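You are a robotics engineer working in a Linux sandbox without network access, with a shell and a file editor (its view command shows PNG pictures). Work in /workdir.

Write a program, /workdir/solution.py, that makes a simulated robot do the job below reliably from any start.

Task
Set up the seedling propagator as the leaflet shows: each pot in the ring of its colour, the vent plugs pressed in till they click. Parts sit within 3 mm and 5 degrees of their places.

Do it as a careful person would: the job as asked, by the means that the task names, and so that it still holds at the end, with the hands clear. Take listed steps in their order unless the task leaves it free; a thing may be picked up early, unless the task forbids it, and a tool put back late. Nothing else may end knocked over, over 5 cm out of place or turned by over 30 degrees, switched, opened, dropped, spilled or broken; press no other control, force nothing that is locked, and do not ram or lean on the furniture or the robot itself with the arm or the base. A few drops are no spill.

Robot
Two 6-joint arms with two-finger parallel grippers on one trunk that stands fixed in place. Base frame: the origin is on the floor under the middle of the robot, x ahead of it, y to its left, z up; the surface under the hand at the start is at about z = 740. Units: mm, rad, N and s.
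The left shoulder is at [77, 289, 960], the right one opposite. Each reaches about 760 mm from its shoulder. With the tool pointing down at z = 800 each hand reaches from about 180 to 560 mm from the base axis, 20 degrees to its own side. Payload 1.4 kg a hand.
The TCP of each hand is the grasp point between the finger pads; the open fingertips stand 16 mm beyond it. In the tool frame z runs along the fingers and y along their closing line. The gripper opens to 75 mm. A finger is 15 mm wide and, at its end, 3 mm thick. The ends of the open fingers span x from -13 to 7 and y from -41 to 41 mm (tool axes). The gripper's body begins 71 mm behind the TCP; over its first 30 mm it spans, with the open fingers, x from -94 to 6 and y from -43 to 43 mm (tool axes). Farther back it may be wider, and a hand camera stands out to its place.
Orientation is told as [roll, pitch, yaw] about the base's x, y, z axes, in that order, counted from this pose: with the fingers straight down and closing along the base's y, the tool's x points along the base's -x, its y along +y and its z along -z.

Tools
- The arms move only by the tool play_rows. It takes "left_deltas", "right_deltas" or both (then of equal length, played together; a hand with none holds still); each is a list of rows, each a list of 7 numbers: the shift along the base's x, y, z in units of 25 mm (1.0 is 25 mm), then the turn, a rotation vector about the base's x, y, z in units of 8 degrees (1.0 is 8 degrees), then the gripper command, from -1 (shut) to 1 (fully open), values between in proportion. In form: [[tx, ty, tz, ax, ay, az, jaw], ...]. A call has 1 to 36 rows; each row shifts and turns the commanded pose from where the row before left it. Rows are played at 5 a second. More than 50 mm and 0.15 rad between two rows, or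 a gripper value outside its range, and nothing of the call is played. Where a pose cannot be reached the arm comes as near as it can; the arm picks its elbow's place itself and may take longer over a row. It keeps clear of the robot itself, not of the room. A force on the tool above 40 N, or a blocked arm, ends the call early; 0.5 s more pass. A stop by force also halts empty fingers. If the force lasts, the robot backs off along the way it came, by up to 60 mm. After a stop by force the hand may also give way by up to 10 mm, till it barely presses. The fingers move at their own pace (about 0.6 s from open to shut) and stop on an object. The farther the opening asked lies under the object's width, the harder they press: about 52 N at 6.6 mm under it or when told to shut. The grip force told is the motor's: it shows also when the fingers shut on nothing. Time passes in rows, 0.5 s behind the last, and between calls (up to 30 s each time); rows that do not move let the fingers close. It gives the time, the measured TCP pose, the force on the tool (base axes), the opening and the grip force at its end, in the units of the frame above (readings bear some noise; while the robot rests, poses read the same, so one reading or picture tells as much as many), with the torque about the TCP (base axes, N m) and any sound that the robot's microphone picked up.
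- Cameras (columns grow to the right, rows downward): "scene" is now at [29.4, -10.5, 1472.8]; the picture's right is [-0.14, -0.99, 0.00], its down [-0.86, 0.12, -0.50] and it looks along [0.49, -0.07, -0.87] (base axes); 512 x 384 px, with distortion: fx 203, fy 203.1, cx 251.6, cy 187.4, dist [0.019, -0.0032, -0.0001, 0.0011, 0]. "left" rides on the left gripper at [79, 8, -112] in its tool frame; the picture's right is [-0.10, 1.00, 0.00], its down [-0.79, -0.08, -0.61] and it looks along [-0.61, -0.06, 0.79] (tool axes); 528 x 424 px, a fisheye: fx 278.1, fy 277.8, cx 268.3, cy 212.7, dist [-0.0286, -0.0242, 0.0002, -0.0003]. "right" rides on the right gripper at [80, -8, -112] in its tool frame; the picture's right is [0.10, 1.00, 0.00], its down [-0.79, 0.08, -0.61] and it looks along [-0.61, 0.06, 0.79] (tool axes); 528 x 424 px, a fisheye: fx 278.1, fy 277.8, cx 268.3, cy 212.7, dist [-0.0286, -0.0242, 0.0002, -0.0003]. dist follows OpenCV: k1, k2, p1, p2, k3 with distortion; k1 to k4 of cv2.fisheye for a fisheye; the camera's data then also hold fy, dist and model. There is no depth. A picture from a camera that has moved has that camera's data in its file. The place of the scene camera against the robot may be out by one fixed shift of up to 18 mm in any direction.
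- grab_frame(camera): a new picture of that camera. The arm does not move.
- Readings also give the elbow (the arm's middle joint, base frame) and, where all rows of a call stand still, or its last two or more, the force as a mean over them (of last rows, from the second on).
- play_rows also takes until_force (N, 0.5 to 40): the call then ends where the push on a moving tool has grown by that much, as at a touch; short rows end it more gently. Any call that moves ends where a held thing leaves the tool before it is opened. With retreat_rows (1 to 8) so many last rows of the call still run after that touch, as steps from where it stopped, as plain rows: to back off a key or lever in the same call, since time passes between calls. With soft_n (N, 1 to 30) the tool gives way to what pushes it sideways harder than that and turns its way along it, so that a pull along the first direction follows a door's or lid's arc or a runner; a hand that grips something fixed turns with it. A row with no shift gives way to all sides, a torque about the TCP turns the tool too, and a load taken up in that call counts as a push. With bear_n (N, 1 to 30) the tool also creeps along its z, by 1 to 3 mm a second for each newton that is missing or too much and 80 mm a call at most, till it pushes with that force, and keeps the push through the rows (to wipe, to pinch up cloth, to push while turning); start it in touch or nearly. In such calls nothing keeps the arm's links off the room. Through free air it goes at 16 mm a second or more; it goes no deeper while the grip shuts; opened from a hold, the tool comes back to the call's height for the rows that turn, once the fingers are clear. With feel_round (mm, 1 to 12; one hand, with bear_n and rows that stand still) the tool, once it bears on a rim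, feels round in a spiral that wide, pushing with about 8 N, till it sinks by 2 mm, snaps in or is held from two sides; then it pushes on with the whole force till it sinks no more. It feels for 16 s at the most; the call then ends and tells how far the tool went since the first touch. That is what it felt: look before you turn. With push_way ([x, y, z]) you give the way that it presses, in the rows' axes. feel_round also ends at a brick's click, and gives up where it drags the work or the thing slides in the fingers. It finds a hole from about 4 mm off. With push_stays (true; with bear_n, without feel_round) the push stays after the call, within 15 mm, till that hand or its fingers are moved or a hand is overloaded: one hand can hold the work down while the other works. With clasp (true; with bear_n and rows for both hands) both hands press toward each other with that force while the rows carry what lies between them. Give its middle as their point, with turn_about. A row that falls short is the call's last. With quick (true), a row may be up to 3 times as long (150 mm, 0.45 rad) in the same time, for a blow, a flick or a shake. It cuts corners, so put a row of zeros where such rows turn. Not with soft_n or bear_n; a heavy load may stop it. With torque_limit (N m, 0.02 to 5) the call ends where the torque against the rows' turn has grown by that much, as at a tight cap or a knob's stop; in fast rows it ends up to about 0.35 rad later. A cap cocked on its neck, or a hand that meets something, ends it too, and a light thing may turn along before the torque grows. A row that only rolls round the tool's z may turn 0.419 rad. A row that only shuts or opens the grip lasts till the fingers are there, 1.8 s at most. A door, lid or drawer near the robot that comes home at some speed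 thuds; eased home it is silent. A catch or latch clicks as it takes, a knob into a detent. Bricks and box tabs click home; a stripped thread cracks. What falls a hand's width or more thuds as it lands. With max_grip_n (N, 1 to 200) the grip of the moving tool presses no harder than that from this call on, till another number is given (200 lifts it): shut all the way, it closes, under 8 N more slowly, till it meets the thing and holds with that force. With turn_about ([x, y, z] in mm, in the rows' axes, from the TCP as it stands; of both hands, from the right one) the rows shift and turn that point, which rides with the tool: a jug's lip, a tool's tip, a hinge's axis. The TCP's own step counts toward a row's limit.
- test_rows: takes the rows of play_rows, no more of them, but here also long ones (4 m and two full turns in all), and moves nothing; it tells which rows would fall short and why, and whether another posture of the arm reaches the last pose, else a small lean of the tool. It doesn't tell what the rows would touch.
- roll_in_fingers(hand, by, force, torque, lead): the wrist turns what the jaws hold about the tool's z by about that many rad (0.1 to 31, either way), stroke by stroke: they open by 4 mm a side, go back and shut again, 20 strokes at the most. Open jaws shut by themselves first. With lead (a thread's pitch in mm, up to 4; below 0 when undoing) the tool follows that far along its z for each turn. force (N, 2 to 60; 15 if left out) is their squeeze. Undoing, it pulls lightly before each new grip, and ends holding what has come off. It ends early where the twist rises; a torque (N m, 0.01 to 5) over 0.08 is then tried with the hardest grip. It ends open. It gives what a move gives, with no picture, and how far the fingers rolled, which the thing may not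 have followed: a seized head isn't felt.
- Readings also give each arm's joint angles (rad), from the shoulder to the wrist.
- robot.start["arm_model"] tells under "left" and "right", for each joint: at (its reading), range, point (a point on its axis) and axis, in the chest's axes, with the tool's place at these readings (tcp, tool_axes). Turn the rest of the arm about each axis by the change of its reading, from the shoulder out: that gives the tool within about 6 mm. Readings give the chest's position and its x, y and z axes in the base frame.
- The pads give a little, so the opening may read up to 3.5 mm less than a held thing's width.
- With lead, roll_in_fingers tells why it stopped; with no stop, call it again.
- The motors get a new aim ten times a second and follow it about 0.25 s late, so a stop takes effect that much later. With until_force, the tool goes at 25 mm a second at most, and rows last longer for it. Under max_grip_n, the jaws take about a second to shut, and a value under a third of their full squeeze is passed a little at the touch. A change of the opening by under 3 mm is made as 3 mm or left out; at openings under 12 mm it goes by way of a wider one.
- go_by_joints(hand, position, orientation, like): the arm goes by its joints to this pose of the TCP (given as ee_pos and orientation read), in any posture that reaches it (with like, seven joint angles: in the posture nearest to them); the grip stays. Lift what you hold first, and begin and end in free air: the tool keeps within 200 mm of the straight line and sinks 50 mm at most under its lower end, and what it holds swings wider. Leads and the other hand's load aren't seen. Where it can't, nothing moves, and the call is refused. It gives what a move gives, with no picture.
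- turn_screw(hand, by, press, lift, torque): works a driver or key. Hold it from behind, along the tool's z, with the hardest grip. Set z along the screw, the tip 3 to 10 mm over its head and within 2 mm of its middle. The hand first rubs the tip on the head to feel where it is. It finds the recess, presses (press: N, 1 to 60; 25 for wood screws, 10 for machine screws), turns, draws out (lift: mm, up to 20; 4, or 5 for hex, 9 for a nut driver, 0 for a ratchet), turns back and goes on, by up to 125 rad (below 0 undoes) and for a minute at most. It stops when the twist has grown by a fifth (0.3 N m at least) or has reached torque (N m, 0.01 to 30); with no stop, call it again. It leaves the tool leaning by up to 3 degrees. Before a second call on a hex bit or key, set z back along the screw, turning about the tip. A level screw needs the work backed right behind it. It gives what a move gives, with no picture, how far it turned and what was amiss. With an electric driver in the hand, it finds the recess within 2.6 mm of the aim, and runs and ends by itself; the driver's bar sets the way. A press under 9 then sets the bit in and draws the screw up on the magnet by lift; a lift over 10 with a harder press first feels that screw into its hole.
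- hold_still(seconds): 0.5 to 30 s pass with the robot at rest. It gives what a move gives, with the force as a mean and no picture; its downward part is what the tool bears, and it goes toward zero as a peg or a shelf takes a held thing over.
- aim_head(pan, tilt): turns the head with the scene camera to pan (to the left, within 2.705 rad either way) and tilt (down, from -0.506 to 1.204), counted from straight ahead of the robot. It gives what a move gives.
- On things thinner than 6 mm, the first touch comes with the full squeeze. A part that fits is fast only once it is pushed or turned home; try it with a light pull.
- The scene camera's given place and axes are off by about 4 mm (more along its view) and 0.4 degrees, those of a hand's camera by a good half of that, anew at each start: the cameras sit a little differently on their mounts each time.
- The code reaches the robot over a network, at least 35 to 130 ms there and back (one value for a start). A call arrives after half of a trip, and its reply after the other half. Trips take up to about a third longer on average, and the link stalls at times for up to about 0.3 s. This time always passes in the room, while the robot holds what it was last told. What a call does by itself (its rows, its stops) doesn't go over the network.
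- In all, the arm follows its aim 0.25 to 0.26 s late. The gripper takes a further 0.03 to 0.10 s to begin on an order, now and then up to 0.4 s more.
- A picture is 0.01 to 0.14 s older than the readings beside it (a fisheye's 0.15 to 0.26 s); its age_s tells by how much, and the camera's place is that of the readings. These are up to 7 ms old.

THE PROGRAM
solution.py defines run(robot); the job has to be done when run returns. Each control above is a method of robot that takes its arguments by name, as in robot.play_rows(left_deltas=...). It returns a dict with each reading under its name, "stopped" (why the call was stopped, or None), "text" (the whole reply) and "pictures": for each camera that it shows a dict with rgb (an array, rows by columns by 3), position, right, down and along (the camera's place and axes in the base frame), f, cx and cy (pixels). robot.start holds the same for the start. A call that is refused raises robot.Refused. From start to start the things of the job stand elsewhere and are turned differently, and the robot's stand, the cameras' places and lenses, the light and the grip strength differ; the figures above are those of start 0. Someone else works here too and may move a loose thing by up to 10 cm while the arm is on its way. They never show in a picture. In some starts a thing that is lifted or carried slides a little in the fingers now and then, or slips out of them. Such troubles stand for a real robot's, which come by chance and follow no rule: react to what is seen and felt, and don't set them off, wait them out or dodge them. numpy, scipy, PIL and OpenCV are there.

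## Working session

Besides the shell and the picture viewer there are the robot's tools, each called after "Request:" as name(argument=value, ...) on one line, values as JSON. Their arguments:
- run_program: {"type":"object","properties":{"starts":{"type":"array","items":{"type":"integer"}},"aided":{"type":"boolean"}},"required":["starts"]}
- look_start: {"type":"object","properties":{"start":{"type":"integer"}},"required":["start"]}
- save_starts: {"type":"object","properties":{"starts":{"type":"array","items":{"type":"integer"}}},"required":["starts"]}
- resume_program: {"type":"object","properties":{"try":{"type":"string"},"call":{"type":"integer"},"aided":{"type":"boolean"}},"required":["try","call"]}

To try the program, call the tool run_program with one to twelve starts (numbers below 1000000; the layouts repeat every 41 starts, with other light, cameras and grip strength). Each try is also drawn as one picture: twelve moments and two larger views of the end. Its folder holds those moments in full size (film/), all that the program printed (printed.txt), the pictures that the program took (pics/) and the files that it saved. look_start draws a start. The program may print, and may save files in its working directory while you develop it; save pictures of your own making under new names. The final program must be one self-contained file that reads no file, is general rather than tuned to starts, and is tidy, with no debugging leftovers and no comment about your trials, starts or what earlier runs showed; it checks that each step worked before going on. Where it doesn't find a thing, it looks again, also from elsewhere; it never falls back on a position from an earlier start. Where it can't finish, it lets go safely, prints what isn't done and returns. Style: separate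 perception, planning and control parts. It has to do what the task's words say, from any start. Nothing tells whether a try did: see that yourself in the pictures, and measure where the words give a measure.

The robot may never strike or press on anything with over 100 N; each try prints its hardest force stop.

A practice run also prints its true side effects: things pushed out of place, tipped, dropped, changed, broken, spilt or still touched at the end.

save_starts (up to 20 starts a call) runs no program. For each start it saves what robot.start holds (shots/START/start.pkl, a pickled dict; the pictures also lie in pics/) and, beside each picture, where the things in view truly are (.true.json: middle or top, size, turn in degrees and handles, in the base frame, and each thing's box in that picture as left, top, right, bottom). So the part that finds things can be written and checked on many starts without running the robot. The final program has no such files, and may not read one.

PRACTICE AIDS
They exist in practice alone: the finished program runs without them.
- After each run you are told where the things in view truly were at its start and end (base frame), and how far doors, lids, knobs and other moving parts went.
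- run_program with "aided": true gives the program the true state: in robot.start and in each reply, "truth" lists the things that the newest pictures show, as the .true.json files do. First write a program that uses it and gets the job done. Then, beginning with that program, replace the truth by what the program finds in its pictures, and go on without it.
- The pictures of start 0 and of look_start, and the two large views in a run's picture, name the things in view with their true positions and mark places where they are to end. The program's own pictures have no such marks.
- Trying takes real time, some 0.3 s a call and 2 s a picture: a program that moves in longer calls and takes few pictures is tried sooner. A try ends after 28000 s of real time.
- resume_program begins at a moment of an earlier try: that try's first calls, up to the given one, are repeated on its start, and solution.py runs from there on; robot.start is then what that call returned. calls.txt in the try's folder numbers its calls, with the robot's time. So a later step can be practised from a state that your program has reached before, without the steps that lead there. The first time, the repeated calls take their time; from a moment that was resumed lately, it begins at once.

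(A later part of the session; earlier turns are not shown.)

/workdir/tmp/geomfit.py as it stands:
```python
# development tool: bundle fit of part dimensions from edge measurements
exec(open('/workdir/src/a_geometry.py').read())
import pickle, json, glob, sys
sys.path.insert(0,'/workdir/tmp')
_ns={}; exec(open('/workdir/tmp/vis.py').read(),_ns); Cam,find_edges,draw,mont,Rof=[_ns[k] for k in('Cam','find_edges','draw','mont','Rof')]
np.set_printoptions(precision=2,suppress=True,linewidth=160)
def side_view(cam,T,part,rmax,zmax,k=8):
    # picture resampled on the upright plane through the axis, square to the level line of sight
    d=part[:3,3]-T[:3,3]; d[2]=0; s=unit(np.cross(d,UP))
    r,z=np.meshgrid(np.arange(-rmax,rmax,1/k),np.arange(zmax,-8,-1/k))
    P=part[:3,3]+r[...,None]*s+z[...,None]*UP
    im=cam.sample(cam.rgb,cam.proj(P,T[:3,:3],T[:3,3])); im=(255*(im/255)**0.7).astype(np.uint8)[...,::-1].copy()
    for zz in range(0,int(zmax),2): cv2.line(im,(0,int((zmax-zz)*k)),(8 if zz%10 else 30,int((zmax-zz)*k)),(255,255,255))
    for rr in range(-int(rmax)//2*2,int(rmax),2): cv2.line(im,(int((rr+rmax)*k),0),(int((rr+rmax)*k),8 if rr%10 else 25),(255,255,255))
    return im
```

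View /workdir/tmp/m.png

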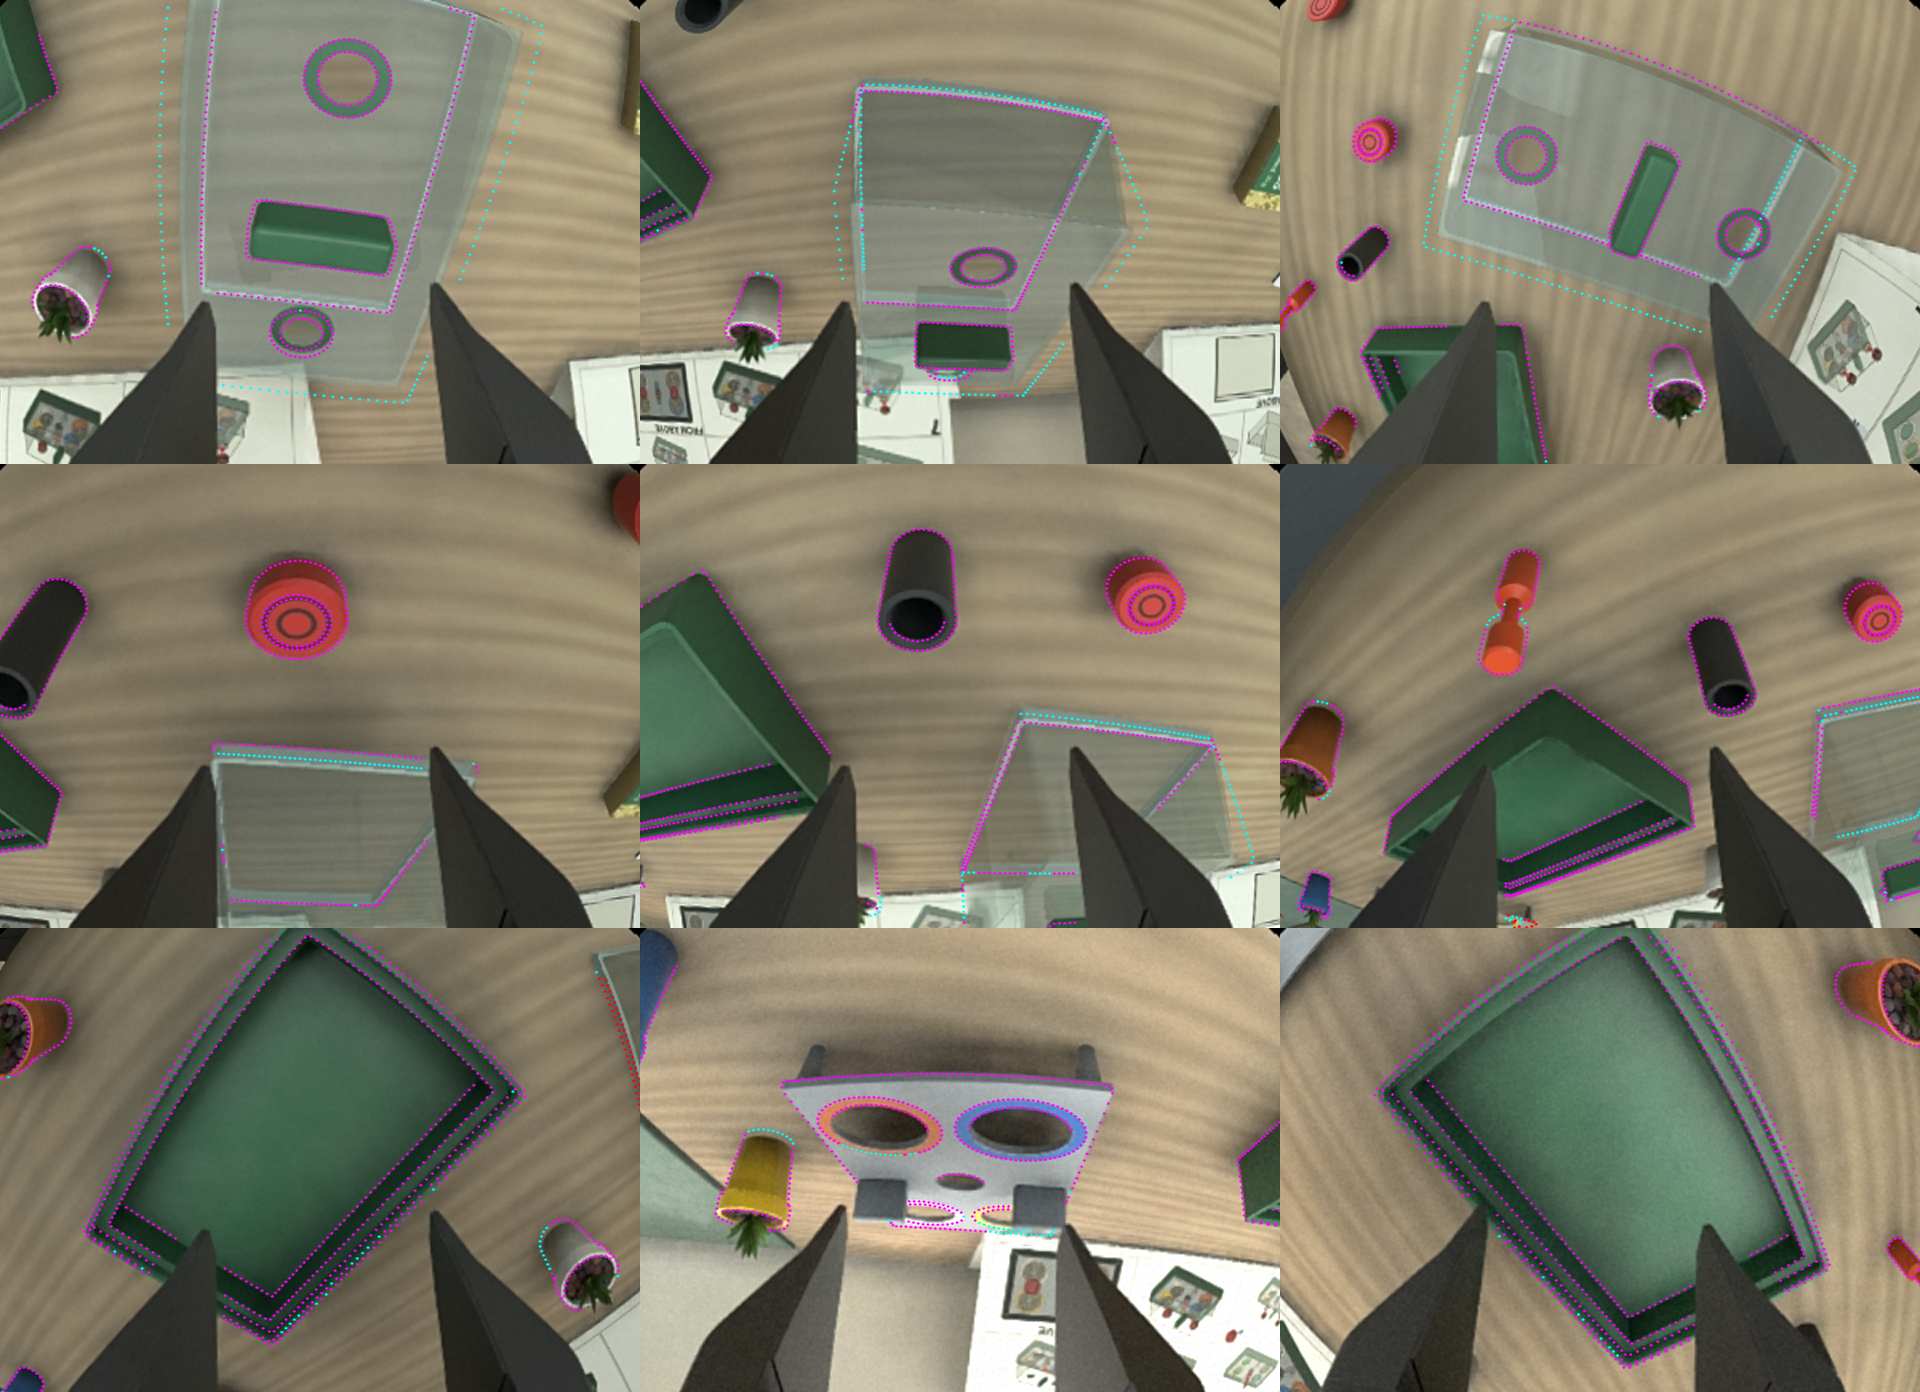

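```bash
cd /workdir && ls -la . src tmp runs && cat src/a_geometry.py
```

```text
.:
total 40
drwxr-xr-x  8 agent agent 4096 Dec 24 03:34 .
drwxr-xr-x 22 root  root  4096 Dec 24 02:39 ..
drwxr-xr-x  2 agent agent 4096 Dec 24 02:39 pics
drwxr-xr-x  9 agent agent 4096 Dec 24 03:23 runs
drwxr-xr-x 32 agent agent 4096 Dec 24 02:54 shots
-rw-r--r--  1 agent agent 5275 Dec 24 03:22 solution.py
drwxr-xr-x  2 agent agent 4096 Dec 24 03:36 src
drwxr-xr-x  3 agent agent 4096 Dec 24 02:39 start0
drwxr-xr-x  2 agent agent 4096 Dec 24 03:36 tmp

runs:
total 36
drwxr-xr-x 9 agent agent 4096 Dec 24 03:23 .
drwxr-xr-x 8 agent agent 4096 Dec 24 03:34 ..
drwxr-xr-x 3 agent agent 4096 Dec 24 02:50 002_start1
drwxr-xr-x 4 agent agent 4096 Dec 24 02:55 004_start3
drwxr-xr-x 4 agent agent 4096 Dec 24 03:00 005_start3
drwxr-xr-x 4 agent agent 4096 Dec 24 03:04 006_start3
drwxr-xr-x 4 agent agent 4096 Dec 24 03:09 007_start3
drwxr-xr-x 4 agent agent 4096 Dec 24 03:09 007_start44
drwxr-xr-x 4 agent agent 4096 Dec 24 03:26 008_start3

src:
total 32
drwxr-xr-x 2 agent agent  4096 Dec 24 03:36 .
drwxr-xr-x 8 agent agent  4096 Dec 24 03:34 ..
-rw-r--r-- 1 agent agent  5181 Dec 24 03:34 a_geometry.py
-rw-r--r-- 1 agent agent 14607 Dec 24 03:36 c_percep.py

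tmp:
total 75028
drwxr-xr-x 2 agent agent     4096 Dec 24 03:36 .
drwxr-xr-x 8 agent agent     4096 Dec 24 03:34 ..
-rw-r--r-- 1 agent agent      799 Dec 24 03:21 armerr.py
-rw-r--r-- 1 agent agent     1905 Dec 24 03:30 armerr2.py
-rw-r--r-- 1 agent agent     4746 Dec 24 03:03 base.py
-rw-r--r-- 1 agent agent     3993 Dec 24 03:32 finger.pkl
-rw-r--r-- 1 agent agent     3730 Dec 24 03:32 fingerfit.py
-rw-r--r-- 1 agent agent      618 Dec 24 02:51 geo.py
-rw-r--r-- 1 agent agent     1086 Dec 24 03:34 geomfit.py
-rw-r--r-- 1 agent agent     2150 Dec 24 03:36 geomfit2.py
-rw-r--r-- 1 agent agent     1299 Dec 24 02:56 kin.py
-rw-r--r-- 1 agent agent     3529 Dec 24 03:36 kinds_dev.py
-rw-r--r-- 1 agent agent  3291397 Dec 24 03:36 m.png
-rw-r--r-- 1 agent agent  1139153 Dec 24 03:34 m2.png
-rw-r--r-- 1 agent agent      697 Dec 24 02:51 mont.py
-rw-r--r-- 1 agent agent     1170 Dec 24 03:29 plot.py
-rw-r--r-- 1 agent agent     3992 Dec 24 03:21 rackfit.py
-rw-r--r-- 1 agent agent 72315451 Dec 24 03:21 rackviews.pkl
-rw-r--r-- 1 agent agent     1314 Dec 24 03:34 t.py
-rw-r--r-- 1 agent agent     3057 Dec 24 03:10 vis.py
"""Sets up the seedling propagator: rack, gauge tube, float, four pots, dome and two vent plugs.

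The file has four parts: models (geometry of the parts and of the arms), perception (finding the parts and fitting
their outlines to the pictures), planning (grasps, free places and paths) and control (moves and the job's steps).
Units are mm and rad. A pose is a 4 x 4 matrix.
"""
import itertools

import cv2
import numpy as np
from scipy import ndimage
from scipy.spatial import ConvexHull
from scipy.spatial.transform import Rotation

TABLE = 740.0
DEG = np.pi / 180
UP = np.array([0.0, 0.0, 1.0])


# ======================================================================================================================
# Models
# ======================================================================================================================

def turn(vector):
    return cv2.Rodrigues(np.asarray(vector, float))[0]


def turn_vector(matrix):
    return Rotation.from_matrix(matrix).as_rotvec()


def about_x(angle):
    return turn([angle, 0, 0])


def about_y(angle):
    return turn([0, angle, 0])


def about_z(angle):
    return turn([0, 0, angle])


def make_pose(position=(0, 0, 0), axes=None):
    pose = np.eye(4)
    pose[:3, 3] = position
    if axes is not None:
        pose[:3, :3] = axes
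    return pose


def inverse(pose):
    return make_pose(-pose[:3, :3].T @ pose[:3, 3], pose[:3, :3].T)


def carry(pose, points):
    return np.asarray(points, float) @ pose[:3, :3].T + pose[:3, 3]


def shifted(pose, shift):
    return make_pose(pose[:3, 3] + shift, pose[:3, :3])


def nudged(pose, step):
    """The pose after a shift (step[:3]) and a turn about its own origin (step[3:]), both in its parent's axes."""
    return make_pose(pose[:3, 3] + step[:3], turn(step[3:]) @ pose[:3, :3])


def step_between(start, end):
    return np.r_[end[:3, 3] - start[:3, 3], turn_vector(end[:3, :3] @ start[:3, :3].T)]


def heading(pose):
    return np.arctan2(pose[1, 0], pose[0, 0])


def lean(pose):
    return np.arccos(np.clip(pose[2, 2], -1, 1))


def length(vector):
    return np.linalg.norm(vector, axis=-1)


def unit(vector):
    return vector / np.maximum(length(vector), 1e-9)[..., None]


def ramp(value, start, end):
    return np.clip((value - start) / (end - start), 0, 1)


def circle(radius, z, centre=(0, 0), count=40):
    angle = np.arange(count) * 2 * np.pi / count
    return np.c_[centre[0] + radius * np.cos(angle), centre[1] + radius * np.sin(angle), np.full(count, float(z))]


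def rectangle(half_x, half_y, z):
    return np.array([[half_x, half_y, z], [-half_x, half_y, z], [-half_x, -half_y, z], [half_x, -half_y, z]], float)


class Solid:
    """A convex piece of a part. Its outline is looked for in pictures if it has a colour."""

    def __init__(self, vertices, colour=None, clear=False):
        self.vertices = np.asarray(vertices, float)
        self.colour, self.clear = colour, clear
        self.planes = np.unique(ConvexHull(self.vertices).equations.round(5), axis=0)
        self.centre = (self.vertices.min(0) + self.vertices.max(0)) / 2
        self.radius = length(self.vertices - self.centre).max()

    def distance(self, points):
        """About the distance of points from the solid, below zero inside it."""
        return (points @ self.planes[:, :3].T + self.planes[:, 3]).max(-1)

    def blocks(self, eye, points, grown):
        """Which of the sight lines from the eye to the points pass through the solid, grown by a margin."""
        sight = points - eye
        near = length(np.cross(unit(sight), self.centre - eye)) < self.radius + 2 * abs(grown)
        if near.any():
            height = self.planes[:, :3] @ eye + self.planes[:, 3] - grown
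            rate = sight[near] @ self.planes[:, :3].T
            crossing = -height / np.where(np.abs(rate) < 1e-9, 1e-9, rate)
            enter = np.where(rate <= -1e-9, crossing, 0).max(1)
            leave = np.where(rate > -1e-9, crossing, 1).min(1)
            near[near] = enter < leave
        return near

    def outline(self, eye):
        """The vertices on the solid's silhouette, in order."""
        along = unit(self.centre - eye)
        side = unit(np.cross(along, [0.31, 0.95, 0.04]))
        sight = self.vertices - eye
        flat = sight @ np.array([side, np.cross(along, side)]).T / np.maximum(sight @ along, 1)[:, None]
        return self.vertices[cv2.convexHull(flat.astype(np.float32), returnPoints=False).ravel()]


def box(xs, ys, zs, colour=None, clear=False):
    return Solid(list(itertools.product(xs, ys, zs)), colour, clear)


def lathe(profile, colour=None, count=40):
    """A convex solid of revolution, from (radius, height) pairs."""
    return Solid(np.vstack([circle(radius, z, count=count) for radius, z in profile]), colour)


class Mark:
    """A closed level line on a part that shows as an edge, with a colour on its inner or its outer side.

    With only = 1 (or -1) it is used just where its outward normal points toward (or away from) the eye.
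    """

    def __init__(self, corners, colour, inside, only=0):
        self.corners, self.colour, self.inside, self.only = corners, colour, inside, only
```

```bash
cd /workdir && cat src/c_percep.py
```

```text
# ======================================================================================================================
# Perception
# ======================================================================================================================

WOOD_CHROMA = np.array([0.13, -0.17])
# Hue (degrees), its half width, and the strengths at which a colour begins and is full, seen from the wood's chroma.
HUES = {"green": (192, 27, 0.14, 0.36), "blue": (135, 25, 0.27, 0.45), "yellow": (277, 20, 0.12, 0.35),
        "orange": (326, 24, 0.10, 0.30), "coral": (339, 17, 0.20, 0.50), "red": (4, 15, 0.18, 0.45),
        "leaf": (240, 22, 0.12, 0.35)}
CHANNELS = [*HUES, "pale", "white", "light", "dark"]


class View:
    """A picture with its lens, its camera's pose, and one map for each colour that the parts have."""

    def __init__(self, picture, pose=None):
        self.rgb = picture["rgb"].astype(np.float32)
        self.size = np.array(self.rgb.shape[1::-1])
        self.focal = np.array([picture["f"], picture["fy"]])
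        self.middle = np.array([picture["cx"], picture["cy"]])
        self.dist = np.asarray(picture["dist"], float)
        self.fisheye = picture["model"] == "fisheye"
        axes = np.array([picture["right"], picture["down"], picture["along"]], float).T
        self.pose = make_pose(picture["position"], turn(turn_vector(axes))) if pose is None else pose
        self.maps = self._colour_maps()

    def pixels(self, local):
        """The pixels of points given in the camera's own frame."""
        x, y, z, k = local[..., 0], local[..., 1], local[..., 2], self.dist
        if self.fisheye:
            radius = np.hypot(x, y) + 1e-9
            angle = np.minimum(np.arctan2(radius, z), 1.5)
            bent = angle * (1 + angle ** 2 * (k[0] + angle ** 2 * (k[1] + angle ** 2 * (k[2] + angle ** 2 * k[3]))))
            return local[..., :2] * (bent / radius)[..., None] * self.focal + self.middle
        x, y = x / np.maximum(z, 1), y / np.maximum(z, 1)
        r2 = np.minimum(x * x + y * y, 4)
        gain = 1 + r2 * (k[0] + r2 * (k[1] + r2 * k[4]))
        flat = [x * gain + 2 * k[2] * x * y + k[3] * (r2 + 2 * x * x),
                y * gain + 2 * k[3] * x * y + k[2] * (r2 + 2 * y * y)]
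        return np.stack(flat, -1) * self.focal + self.middle

    def project(self, points):
        return self.pixels(carry(inverse(self.pose), points))

    def shows(self, pixels):
        inside = ((pixels > 4) & (pixels < self.size - 5)).all(-1)
        return inside & (length(pixels - self.middle) < 0.93 * self.focal[0]) if self.fisheye else inside

    def sample(self, image, pixels):
        """An image's values at a two-dimensional array of pixels."""
        return cv2.remap(image, pixels.astype(np.float32), None, cv2.INTER_LINEAR, borderMode=cv2.BORDER_REPLICATE)

    def lookup(self, pixels, channels):
        """The value of each pixel in its own colour map."""
        column, row = np.moveaxis(np.clip(np.rint(pixels), 0, self.size - 1).astype(int), -1, 0)
        return self.maps[row, column, channels]

    def _colour_maps(self):
        """The wood of the table serves as the reference for the camera's colour cast and brightness."""
        logs = np.log(cv2.GaussianBlur(self.rgb, (0, 0), 0.7) + 12)
        chroma = logs[..., [0, 2]] - logs[..., 1:2]
        light = logs.mean(-1)
        spots = self.project(np.moveaxis(np.mgrid[200:760:8, -560:480:8, TABLE:TABLE + 1], 0, -1)[:, :, 0])
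        seen = self.shows(spots)
        tones, lights = self.sample(chroma, spots)[seen], self.sample(light, spots)[seen]
        wood, level = WOOD_CHROMA, np.median(light)
        for reach in (0.15, 0.1, 0.07):
            alike = (length(tones - wood) < reach) & (lights > 4.1)
            if alike.sum() > 20:
                wood, level = np.median(tones[alike], 0), np.median(lights[alike])
        away, light = chroma - wood.astype(np.float32), light - np.float32(level)
        hue, strength = np.arctan2(away[..., 1], away[..., 0]) / np.float32(DEG), length(away)
        maps = [ramp(strength, low, high) * ramp(np.abs((hue - mid + 180) % 360 - 180), width + 6, width - 6)
                for mid, width, low, high in HUES.values()]
        neutral = ramp(away @ np.float32([-0.6, 0.8]), 0.03, 0.15) * ramp(length(away - [-0.13, 0.17]), 0.28, 0.16)
        pale = neutral * ramp(light, -0.75, -0.45)
        return np.stack([*maps, pale, 0.6 * pale + light, light / 0.6, -light / 0.6], -1).astype(np.float32)


def along_line(corners, eye, spacing):
    """Points on a closed line at even steps of the angle of sight, with the line's direction at each."""
    sides = np.roll(corners, -1, 0) - corners
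    sight = corners + sides / 2 - eye
    ends = np.r_[0, np.cumsum(length(np.cross(sides, unit(sight))) / length(sight) + 1e-9)]
    count = int(np.clip(ends[-1] / spacing, 8, 160))
    marks = (np.arange(count) + 0.5) * ends[-1] / count
    side = np.searchsorted(ends, marks) - 1
    part = (marks - ends[side]) / (ends[side + 1] - ends[side])
    return corners[side] + sides[side] * part[:, None], unit(sides[side])


def edges_seen_from(kind, eye, spacing):
    """The edge points of a part that it does not hide itself: places, directions, outward ways and colour maps."""
    found = []
    for solid in kind.solids:
        if solid.colour:
            points, ways = along_line(solid.outline(eye), eye, spacing)
            outward = unit(np.cross(ways, points - eye))
            outward *= np.sign(((points - solid.centre) * outward).sum(1))[:, None]
            beside = points + 0.8 * outward
            keep = np.ones(len(points), bool)
            for other in kind.solids:
                if other is not solid and other.colour == solid.colour:
                    keep &= ~other.blocks(eye, eye + 3 * (beside - eye), 0)
                elif other is not solid and not other.clear and not solid.clear:
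                    keep &= ~other.blocks(eye, beside, 0)
            found.append((points[keep], ways[keep], outward[keep], np.full(keep.sum(), CHANNELS.index(solid.colour))))
    for mark in kind.marks:
        if eye[2] > mark.corners[0, 2] + 5:
            points, ways = along_line(mark.corners, eye, spacing)
            outward = np.cross(ways, UP)
            keep = mark.only * (unit(eye - points) * outward).sum(1) >= 0.08 * abs(mark.only)
            for other in kind.solids:
                if not other.clear:
                    keep &= ~other.blocks(eye, points + 2 * unit(eye - points), 0.3)
            outward = outward if mark.inside else -outward
            found.append((points[keep], ways[keep], outward[keep], np.full(keep.sum(), CHANNELS.index(mark.colour))))
    return [np.concatenate(column) for column in zip(*found)]


class Track:
    """The fit of one part to one picture. Its pose is in the base frame, or in the tool's if the hand holds it."""

    def __init__(self, kind, pose, spread, held=False):
        self.kind, self.pose, self.held = kind, pose, held
        self.expected, self.spread = pose, np.asarray(spread, float)
        self.count, self.seen, self.match = 0, 0.0, 0.0

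    @property
    def good(self):
        return self.count >= 10 and self.match >= self.kind.least_match


class Fit:
    """Fits the tool's pose and the parts' poses together to the edges in one picture."""

    def __init__(self, view, tool, mount, tool_spread, tracks, screens=()):
        self.view, self.tool, self.mount = view, tool, mount
        self.expected, self.tool_spread = tool, np.asarray(tool_spread, float)
        self.tracks, self.screens = list(tracks), list(screens)

    def camera(self, track):
        return self.mount if track.held else self.tool @ self.mount

    def world(self, track):
        return self.tool @ track.pose if track.held else track.pose

    def choose_edges(self, track):
        """Picks the track's edge points that nothing else hides."""
        camera, own = self.tool @ self.mount, self.world(track)
        points, ways, outward, channels = edges_seen_from(track.kind, carry(inverse(own), camera[:3, 3]), 0.011)
        keep = self.view.shows(self.view.pixels(carry(inverse(camera) @ own, points)))
        world = carry(own, points)
        world += 3.5 * unit(camera[:3, 3] - world)
        for other in self.tracks + self.screens:
            if other is not track and keep.any():
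                back = inverse(self.world(other))
                eye, local = carry(back, camera[:3, 3]), carry(back, world)
                if other.kind.hull.blocks(eye, local, 2).any():
                    for solid in other.kind.solids:
                        if not solid.clear:
                            keep &= ~solid.blocks(eye, local, 1.5)
        track.edges = points[keep], ways[keep], outward[keep], channels[keep]
        track.count, track.seen = int(keep.sum()), keep.sum() / max(len(keep), 1)

    def drawn(self, track):
        """The pixels of the track's edge points and the normals there, pointing away from the colour."""
        points, ways, outward, _ = track.edges
        to_camera = inverse(self.camera(track)) @ track.pose
        pixels = self.view.pixels(carry(to_camera, points))
        way = unit(self.view.pixels(carry(to_camera, points + 0.05 * ways)) - pixels)
        normals = np.c_[way[:, 1], -way[:, 0]]
        out = self.view.pixels(carry(to_camera, points + 0.05 * outward)) - pixels
        return pixels, normals * np.where((out * normals).sum(1) < 0, -1, 1)[:, None]

    def best_shift(self, track, reach):
        """The shift in the picture at which the track's outline meets its colours best."""
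        pixels, normals = self.drawn(track)
        every = max(1, len(pixels) // 90)
        pixels, normals, channels = pixels[::every], normals[::every], track.edges[3][::every]
        steps = np.arange(-int(reach / 2), int(reach / 2) + 1) * 2.0
        shifts = np.array(list(itertools.product(steps, steps)))
        spots = pixels + shifts[:, None]
        fall = self.view.lookup(spots - 2 * normals, channels) - self.view.lookup(spots + 2 * normals, channels)
        score = np.clip(fall, -0.3, 0.6).mean(1) * (1 - 0.25 * (length(shifts) / reach) ** 2)
        return shifts[np.argmax(score)]

    def find_edges(self, track, reach, shift=0):
        """Searches across each edge point for the end of its colour, then for the steepest change beside that."""
        pixels, normals = self.drawn(track)
        steps = np.arange(-reach - 3, reach + 3.1, 0.5)
        line = (pixels + shift)[:, None] + steps[None, :, None] * normals[:, None]
        aside = np.c_[-normals[:, 1], normals[:, 0]][:, None]
        colour = sum(self.view.lookup(line + k * aside, track.edges[3][:, None]) for k in (-1, 0, 1)) / 3
        rgb = sum(self.view.sample(self.view.rgb, line + k * aside) for k in (-1, 0, 1)) / 3
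        fall = -4 * ndimage.gaussian_filter1d(colour, 1.5, order=1, mode="nearest") * 1.6
        steep = length(ndimage.gaussian_filter1d(rgb, 1.2, axis=1, order=1, mode="nearest"))
        liking = np.exp(-0.5 * (steps / reach) ** 2) * (np.abs(steps) <= reach)
        rows, best = np.arange(len(pixels)), np.argmax(fall * liking, 1)
        strength = ramp(fall[rows, best], 0.05, 0.3)
        for _ in range(3):
            best = best + np.sign(steep[rows, best + 1] - steep[rows, best - 1]).astype(int) * (
                steep[rows, best] < np.maximum(steep[rows, best - 1], steep[rows, best + 1]))
        before, peak, after = steep[rows, best - 1], steep[rows, best], steep[rows, best + 1]
        offset = steps[best] + 0.25 * np.clip((before - after) / np.minimum(before - 2 * peak + after, -1e-6), -1, 1)
        track.found = pixels + shift + offset[:, None] * normals
        track.normals = normals
        track.weights = strength * ramp(peak, 0.7, 2.5) * (peak >= np.maximum(before, after))

    def misses(self, track):
        """How far each edge point lies from its edge (pixels), and how that changes with the two poses."""
        points, back = carry(track.pose, track.edges[0]), inverse(self.camera(track))
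        moved = points + np.vstack([np.zeros(3), 0.01 * np.eye(3)])[:, None]
        across = ((self.view.pixels(carry(back, moved)) - track.found) * track.normals).sum(-1)
        slope = (across[1:] - across[0]).T / 0.01
        own = np.c_[slope, np.cross(points - track.pose[:3, 3], slope)]
        tool = -np.c_[slope, np.cross(points - self.tool[:3, 3], slope)] * (not track.held)
        return across[0], np.c_[tool, own]

    def improve(self, tracks, scale):
        """One robust Gauss-Newton step for the tool and the tracks."""
        weight = 1 / np.concatenate([self.tool_spread] + [track.spread for track in tracks]) ** 2
        drift = [step_between(self.expected, self.tool)] + [step_between(t.expected, t.pose) for t in tracks]
        normal, pull = np.diag(weight), weight * np.concatenate(drift)
        for k, track in enumerate(tracks):
            miss, slopes = self.misses(track)
            trust = track.weights / (1 + (miss / scale) ** 2) / max(0.45, 0.5 * scale) ** 2
            index = np.r_[:6, 6 * k + 6:6 * k + 12]
            normal[np.ix_(index, index)] += slopes.T @ (trust[:, None] * slopes)
            pull[index] += slopes.T @ (trust * miss)
            track.match = (np.minimum(2 * track.weights, 1) * ramp(np.abs(miss), 1.6, 0.8)).mean()
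        steps = -np.linalg.solve(normal, pull).reshape(-1, 6)
        self.tool = nudged(self.tool, steps[0])
        for track, step in zip(tracks, steps[1:]):
            track.pose = nudged(track.pose, step)
        self.tool_doubt = np.sqrt(np.diag(np.linalg.inv(normal))[:6])

    def settle(self, tracks, reaches, shift_reach=0):
        for k, reach in enumerate(reaches):
            if k in (0, 2):
                for track in tracks:
                    self.choose_edges(track)
                tracks = [track for track in tracks if track.count >= 10]
            for track in tracks:
                shift = self.best_shift(track, shift_reach) if shift_reach and k == 0 else 0
                self.find_edges(track, reach, shift)
            for scale in (reach, reach / 2, reach / 3):
                self.improve(tracks, scale)
        return tracks

    def run(self, shift_reach):
        """Fits all tracks, then fits again without those that the picture does not bear out."""
        tracks = self.settle(self.tracks, (5, 4, 3, 2), shift_reach)
        for track in tracks:
            if not track.good:
                track.pose = track.expected
        self.settle([track for track in tracks if track.good], (2, 1.5))
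        return self
```

```bash
cd /workdir && cat tmp/kinds_dev.py tmp/geomfit2.py tmp/base.py
```

```text
class Kind:
    def __init__(self,solids,marks=(),least_match=0.45):
        self.solids,self.marks,self.least_match=solids,list(marks),least_match
        v=np.vstack([s.vertices for s in solids]); self.hull=box(*np.c_[v.min(0),v.max(0)])
G=dict(tx=101,ty=66,tz=34,trx=98,try_=63,tlz=26,twx=90.5,twy=55.5,tfz=3,tc=1,
 rz=24,tab0=26,tab1=52,tabt=3.5,tabz=44,
 pr0=15,pr1=19.5,pz1=38,pr2=21,pz2=48,pri=19,
 ur=11,uz=44,uri=7.7,uc=1,
 fr=7,fz1=26,fs=3,fz2=50,fz=66,fc=1,fhr=7,
 gr=14,gz0=8,gz=20,gc=1,g1=9.5,g2=8.3,
 dx=96,dy=61,dz=80,da=56,dri=9.5,dro=14,dhx=7,dhy=25,dhz=100,db=5,dc=1.5)
def rbox(x,y,z0,z1,c,colour,clear=False,foot=False):
    v=[rectangle(x-c,y,z1-c),rectangle(x,y-c,z1-c),rectangle(x-c,y-c,z1),rectangle(x-c,y,z0),rectangle(x,y-c,z0)]
    return Solid(np.vstack(v),colour,clear)
def make_kinds(G):
    g=type('g',(),G); K={}
    walls=[]
    for s in(1,-1):
        walls+=[box((s*g.trx,s*(g.tx-1)),(-g.ty+1,g.ty-1),(0,g.tz-.3)),box((-g.tx+1,g.tx-1),(s*g.try_,s*(g.ty-1)),(0,g.tz-.3)),box((s*g.twx,s*(g.tx-1)),(-g.ty+1,g.ty-1),(0,g.tlz)),box((-g.tx+1,g.tx-1),(s*g.twy,s*(g.ty-1)),(0,g.tlz))]
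    K['tray']=Kind([rbox(g.tx,g.ty,0,g.tz,g.tc,'green',True)]+walls,[Mark(rectangle(g.twx,g.twy,g.tlz),'light',False,-1),Mark(rectangle(g.trx,g.try_,g.tz),'light',False,-1),Mark(rectangle(g.trx,g.try_,g.tlz),'light',True,-1),Mark(rectangle(g.twx,g.twy,g.tfz),'light',True,-1)])
    marks=[]
    for col,c in dict(yellow=(56,27),white=(56,-27),blue=(-56,27),orange=(-56,-27)).items():
        marks+=[Mark(circle(24.4,g.rz,c),col,True),Mark(circle(19.1,g.rz,c),col,False,1)]
    K['rack']=Kind([box((-89.25,89.25),(-54.4,54.4),(g.rz-3,g.rz),'pale')]+[box((-g.tabt,g.tabt),(s*g.tab0,s*g.tab1),(g.rz,g.tabz)) for s in(1,-1)],marks+[Mark(circle(11.65,g.rz),'light',False,1)])
    for col in('yellow','white','blue','orange'):
        c='pale' if col=='white' else col
        K[col]=Kind([lathe([(g.pr0,0),(g.pr1,g.pz1)],c),lathe([(g.pr2,g.pz1),(g.pr2,g.pz2)],c),lathe([(3,g.pz2),(15,58),(12,68)],count=10)],[Mark(circle(g.pri,g.pz2),'light',False,1)])
    K['tube']=Kind([lathe([(g.ur-g.uc,0),(g.ur,g.uc),(g.ur,g.uz-.3),(g.ur-.3,g.uz)],'dark')],[Mark(circle(g.uri,g.uz-.8),'dark',True,-1)])
    K['float']=Kind([lathe([(g.fr-g.fc,0),(g.fr,g.fc),(g.fr,g.fz1),(g.fs,g.fz1+3)],'coral'),lathe([(g.fs,g.fz1+2),(g.fs,g.fz2-2)],'coral',16),lathe([(g.fs,g.fz2-3),(g.fhr,g.fz2),(g.fhr,g.fz-g.fc),(g.fhr-g.fc,g.fz)],'coral')])
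    K['plug']=Kind([lathe([(g.gr,g.gz0),(g.gr,g.gz-g.gc),(g.gr-g.gc,g.gz)],'red'),lathe([(9,0),(9,g.gz0)],count=12)],[Mark(circle(g.g1,g.gz),'dark',True),Mark(circle(g.g2,g.gz),'dark',False)])
    marks=[m for s in(1,-1) for m in(Mark(circle(g.dro,g.dz,(s*g.da,0)),'green',True),Mark(circle(g.dri,g.dz,(s*g.da,0)),'green',False))]
    K['dome']=Kind([box((-g.dx,g.dx),(-g.dy,g.dy),(0,g.dz),'pale',True),rbox(g.dhx,g.dhy,g.dz,g.dhz,g.dc,'green')],marks+[Mark(rectangle(g.dx,g.dy,g.db),'light',True,-1),Mark(rectangle(g.dx-1,g.dy-1,g.db),'light',False,1)])
    return K
FINGER=np.array([[-46.9,1.95,-32.8],[-7.05,0,13.9],[7.9,0,14.1],[6.6,3.04,12.0],[6.1,7.72,-12.1],[7.3,22.65,-51.3],[7,23.5,-68]])
def hand_kind(op):
    S=[]
    for s in(1,-1):
        m=lambda v:np.array(v,float)*[1,s,1]+[0,s*op/2,0]
        S+=[Solid(m([[-7,0,15],[8,0,15],[-7,3,15],[7,3,15],[-29,0,-12],[-29,8,-12],[7,0,-12],[7,8,-12]])),Solid(m([[-29,0,-12],[-29,8,-12],[7,0,-12],[7,8,-12],[7,23,-51],[7,24,-71],[7,2,-71],[-80,2,-71],[-80,24,-71],[-62,23,-51]]))]
    S.append(box((-94,8),(-60,60),(-101,-68)))
    return Kind(S)
exec(open('/workdir/tmp/geomfit.py').read()); exec(open('src/c_percep.py').read()); exec(open('tmp/kinds_dev.py').read())
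import time,os
if os.path.exists('tmp/G.json'): G.update(json.load(open('tmp/G.json')))
TR=dict(tray=(369,18,99),rack=(487,-209,9),dome=(481,266,-12),orange=(218,-24,0),white=(539,108,0),blue=(349,-322,0),yellow=(508,-322,0),tube=(303,191,0),float=(224,143,0),plug=(314,271,0),plug2=(267,379,0))
pics=[]
for f in sorted(glob.glob('runs/005_start3/pics/*.png'))[7:-3]:
    p=json.load(open(f[:-3]+'json')); p['rgb']=cv2.imread(f)[...,::-1].copy(); pics.append(('left' if 'left' in f else 'right',p,int(f.split('/')[-1][:3])))
for s in(3,44):
    pics+=[('right',e['pics']['right'],0) for e in pickle.load(open(f'runs/007_start{s}/log.pkl','rb')) if 'pics' in e][:36:3]
X,M,groups,NOM=pickle.load(open('tmp/finger.pkl','rb'))
def overlay(f,scale=2,box_=None,only=None):
    cam=type('c',(),dict(rgb=f.view.rgb)); U=[]
    for t in f.tracks:
        if t.count>=10 and hasattr(t,'weights') and (only is None or t.name==only):
            uv=f.drawn(t)[0]; ok=t.weights>0.3 if len(t.weights)==len(uv) else np.ones(len(uv),bool)
            U+=[(uv[ok],(255,0,255) if t.good else (0,0,255)),(uv[~ok],(255,255,0))]
    return draw(cam,U,scale,box_)
K=make_kinds(G); fits=[]
for side,p,n in pics:
    v=View(p); mount=make_pose(NOM[side][1],NOM[side][0]); tool=v.pose@inverse(mount)
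    tr=[]
    for k,(x,y,a) in TR.items():
        big=k in('tray','rack','dome')
        t=Track(K[k.rstrip('2')],make_pose([x+(13 if k=='dome' and n>=37 else 0),y,740],about_z(a*DEG)),[1,1,.01,1e-4,1e-4,0.01 if big else 1e-4]); t.name=k; tr.append(t)
        if k=='dome': t.spread[0]=6
    hk=Track(hand_kind(75),np.eye(4),np.ones(6),True)
    t0=time.time(); f=Fit(v,tool,mount,[6,6,6,.04,.04,.02],tr,[hk]).run(24); fits.append(f)
    if __name__=='__main__' and len(sys.argv)<2: print(n,side,f'{time.time()-t0:.2f}',step_between(tool,f.tool)*[1,1,1,57,57,57],' '.join(f'{t.name}:{t.count}/{t.match:.2f}' for t in tr if t.count>=10))
if len(sys.argv)<2: mont([overlay(fits[i],1.6,(70,0,470,290)) for i in(1,3,6,11,13,15,17,21,29)],3,1,'tmp/m.png')
import numpy as np, cv2, json, pickle, time
from scipy.spatial.transform import Rotation as Rot
np.set_printoptions(precision=2, suppress=True, linewidth=160)
R0=np.diag([-1.,1,-1])
def Rof(o): return Rot.from_euler('xyz',o).as_matrix()@R0
def Rd(roll,pitch,yaw): return Rof(np.radians([roll,pitch,yaw]))
def rodr(a,t):
    K=np.array([[0,-a[2],a[1]],[a[2],0,-a[0]],[-a[1],a[0],0]])
    return np.eye(3)+np.sin(t)*K+(1-np.cos(t))*K@K
def Rz(t): return rodr([0,0,1.],t)
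def Ry(t): return rodr([0,1.,0],t)
def Rx(t): return rodr([1.,0,0],t)
RNG=np.array([[-2.58309, 3.01942], [-1.53589, 2.05949], [0.03491, 3.05433], [-1.53589, 1.53589], [0.03491, 3.10669], [-2.05949, 2.05949]])
RT=np.array([[0,0,1.],[0,1,0],[-1,0,0]])
class Kin:
    def __init__(s,side):
        s.sg=1 if side=='left' else -1
        s.b=np.array([60.,300*s.sg,960])
    def fk(s,q,full=False):
        yaw=-s.sg*q[0]; A=Rz(yaw)
        sh=s.b+A@[20,0,0]; A=A@Ry(q[1]); el=sh+A@[0,0,264]
        A=A@Ry(q[2]-np.pi/2); w1=el+A@[245,0,60]
        A=A@Ry(q[3]); w=w1+A@[74,0,0]
        A=A@Rz(s.sg*(q[4]-np.pi/2))@Rx(-s.sg*q[5]); R=A@RT
        p=w+R@[44,0,166.3]
        return (p,R,sh,el,w1,w) if full else (p,R)
    def ik(s,p,R):
        w=p-R@[44,0,166.3]; d=w-s.b; yaw=np.arctan2(d[1],d[0])
        M=Rz(-yaw)@R@RT.T
        b=np.arcsin(np.clip(M[1,0],-1,1)); th=np.arctan2(-M[2,0],M[0,0]); c=np.arctan2(-M[1,2],M[1,1])
        r=np.hypot(d[0],d[1])-20-74*np.cos(th); h=d[2]+74*np.sin(th)
        l1=264; l2=np.hypot(245,60); D=np.hypot(r,h)
        ce=(D*D-l1*l1-l2*l2)/(2*l1*l2)
        if abs(ce)>1: return None
        e=np.arccos(ce); q2=np.arctan2(r,h)-np.arctan2(l2*np.sin(e),l1+l2*np.cos(e))
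        q3=e+np.arctan2(60,245)
        q4=th-q2-(q3-np.pi/2)
        return np.array([-s.sg*yaw,q2,q3,q4,np.pi/2+s.sg*b,-s.sg*c])
    def margin(s,p,R):
        q=s.ik(np.array(p,float),R)
        if q is None: return -1
        return min((q-RNG[:,0]).min(),(RNG[:,1]-q).min(),q[2]-0.24-0.15)
class Arm:
    def __init__(s,robot,name):
        s.r=robot; s.n=name; s.last=robot.start; s.k=Kin(name)
        s.p=np.array(robot.start[name+'_ee_pos']); s.R=Rof(robot.start[name+'_orientation']); s.jaw=robot.start[name+'_opening']/37.5-1
        s.jaw=float(np.clip(s.jaw,-1,1))
    def rows(s,p,R,jaw=None,step=40,rstep=0.13,tail=0):
        if jaw is None: jaw=s.jaw
        d=np.array(p)-s.p; rv=Rot.from_matrix(R@s.R.T).as_rotvec()
        n=int(max(1,np.ceil(np.linalg.norm(d)/step),np.ceil(np.linalg.norm(rv)/rstep)))
        return [[*map(float,d/n/25),*map(float,np.degrees(rv)/n/8),jaw]]*n+[[0,0,0,0,0,0,jaw]]*tail
    def go(s,p,R=None,jaw=None,step=40,tail=0,show=True,**kw):
        if R is None: R=s.R
        m=s.k.margin(p,R)
        if m<0: print('unreachable',s.n,p,m); return None
        rows=s.rows(p,R,jaw,step,tail=tail)
        for i in range(0,len(rows),36):
            r=s.r.play_rows(**{s.n+'_deltas':rows[i:i+36]},**kw)
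        s.p=np.array(p,float); s.R=R; s.last=r
        if jaw is not None: s.jaw=jaw
        e=np.array(r[s.n+'_ee_pos'])-s.p
        if show: print(s.n,'cmd',s.p,'err',e,'rot',np.degrees(Rot.from_matrix(Rof(r[s.n+'_orientation'])@R.T).as_rotvec()),'F',r[s.n+'_contact_force'],'op',r[s.n+'_opening'],r['stopped'],'t',r['time'])
        if np.linalg.norm(e)>20:
            print(r['text']); s.p=np.array(r[s.n+'_ee_pos']); s.R=Rof(r[s.n+'_orientation'])
        return r
LOG=[]
def qof(r,n): return np.array(r[n+'_joint angles'])[[0,1,3,4,5,6]]
def qfine(A,r): return A.k.ik(np.array(r[A.n+'_ee_pos']),Rof(r[A.n+'_orientation']))
def play_q(A,qs,tail=0,jaw=None,tag='',**kw):
    if jaw is not None: A.jaw=jaw
    rows=[]; pp,RR=A.p,A.R
    for q in qs:
        pn,Rn=A.k.fk(q)
        rows.append([*map(float,(pn-pp)/25),*map(float,np.degrees(Rot.from_matrix(Rn@RR.T).as_rotvec())/8),A.jaw]); pp,RR=pn,Rn
    rows+=[[0,0,0,0,0,0,A.jaw]]*tail
    for i in range(0,len(rows),36): r=A.r.play_rows(**{A.n+'_deltas':rows[i:i+36]},**kw)
    A.p,A.R=pp,RR; A.last=r
    LOG.append(dict(arm=A.n,tag=tag,qs=np.array(qs),r={k:v for k,v in r.items() if k not in('pictures',)}))
    return r
def goq(A,p,R,tail=1,step=0.06,**kw):
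    q0=A.k.ik(A.p,A.R); q1=A.k.ik(np.array(p,float),R)
    if q1 is None or A.k.margin(p,R)<0.02: print('unreachable',p); return None
    n=int(max(1,np.ceil(abs(q1-q0).max()/step)))
    r=play_q(A,[q0+(q1-q0)*i/n for i in range(1,n+1)],tail=tail,**kw)
    e=np.array(r[A.n+'_ee_pos'])-A.p
    if np.linalg.norm(e)>25 or r['stopped']:
        print(r['text']); A.p=np.array(r[A.n+'_ee_pos']); A.R=Rof(r[A.n+'_orientation'])
    return r
def snap(robot,cam):
    g=robot.grab_frame(camera=cam); LOG[-1].setdefault('pics',{})[cam]=g['pictures'][cam]; LOG[-1]['truth']=g.get('truth'); return g['pictures'][cam]
```

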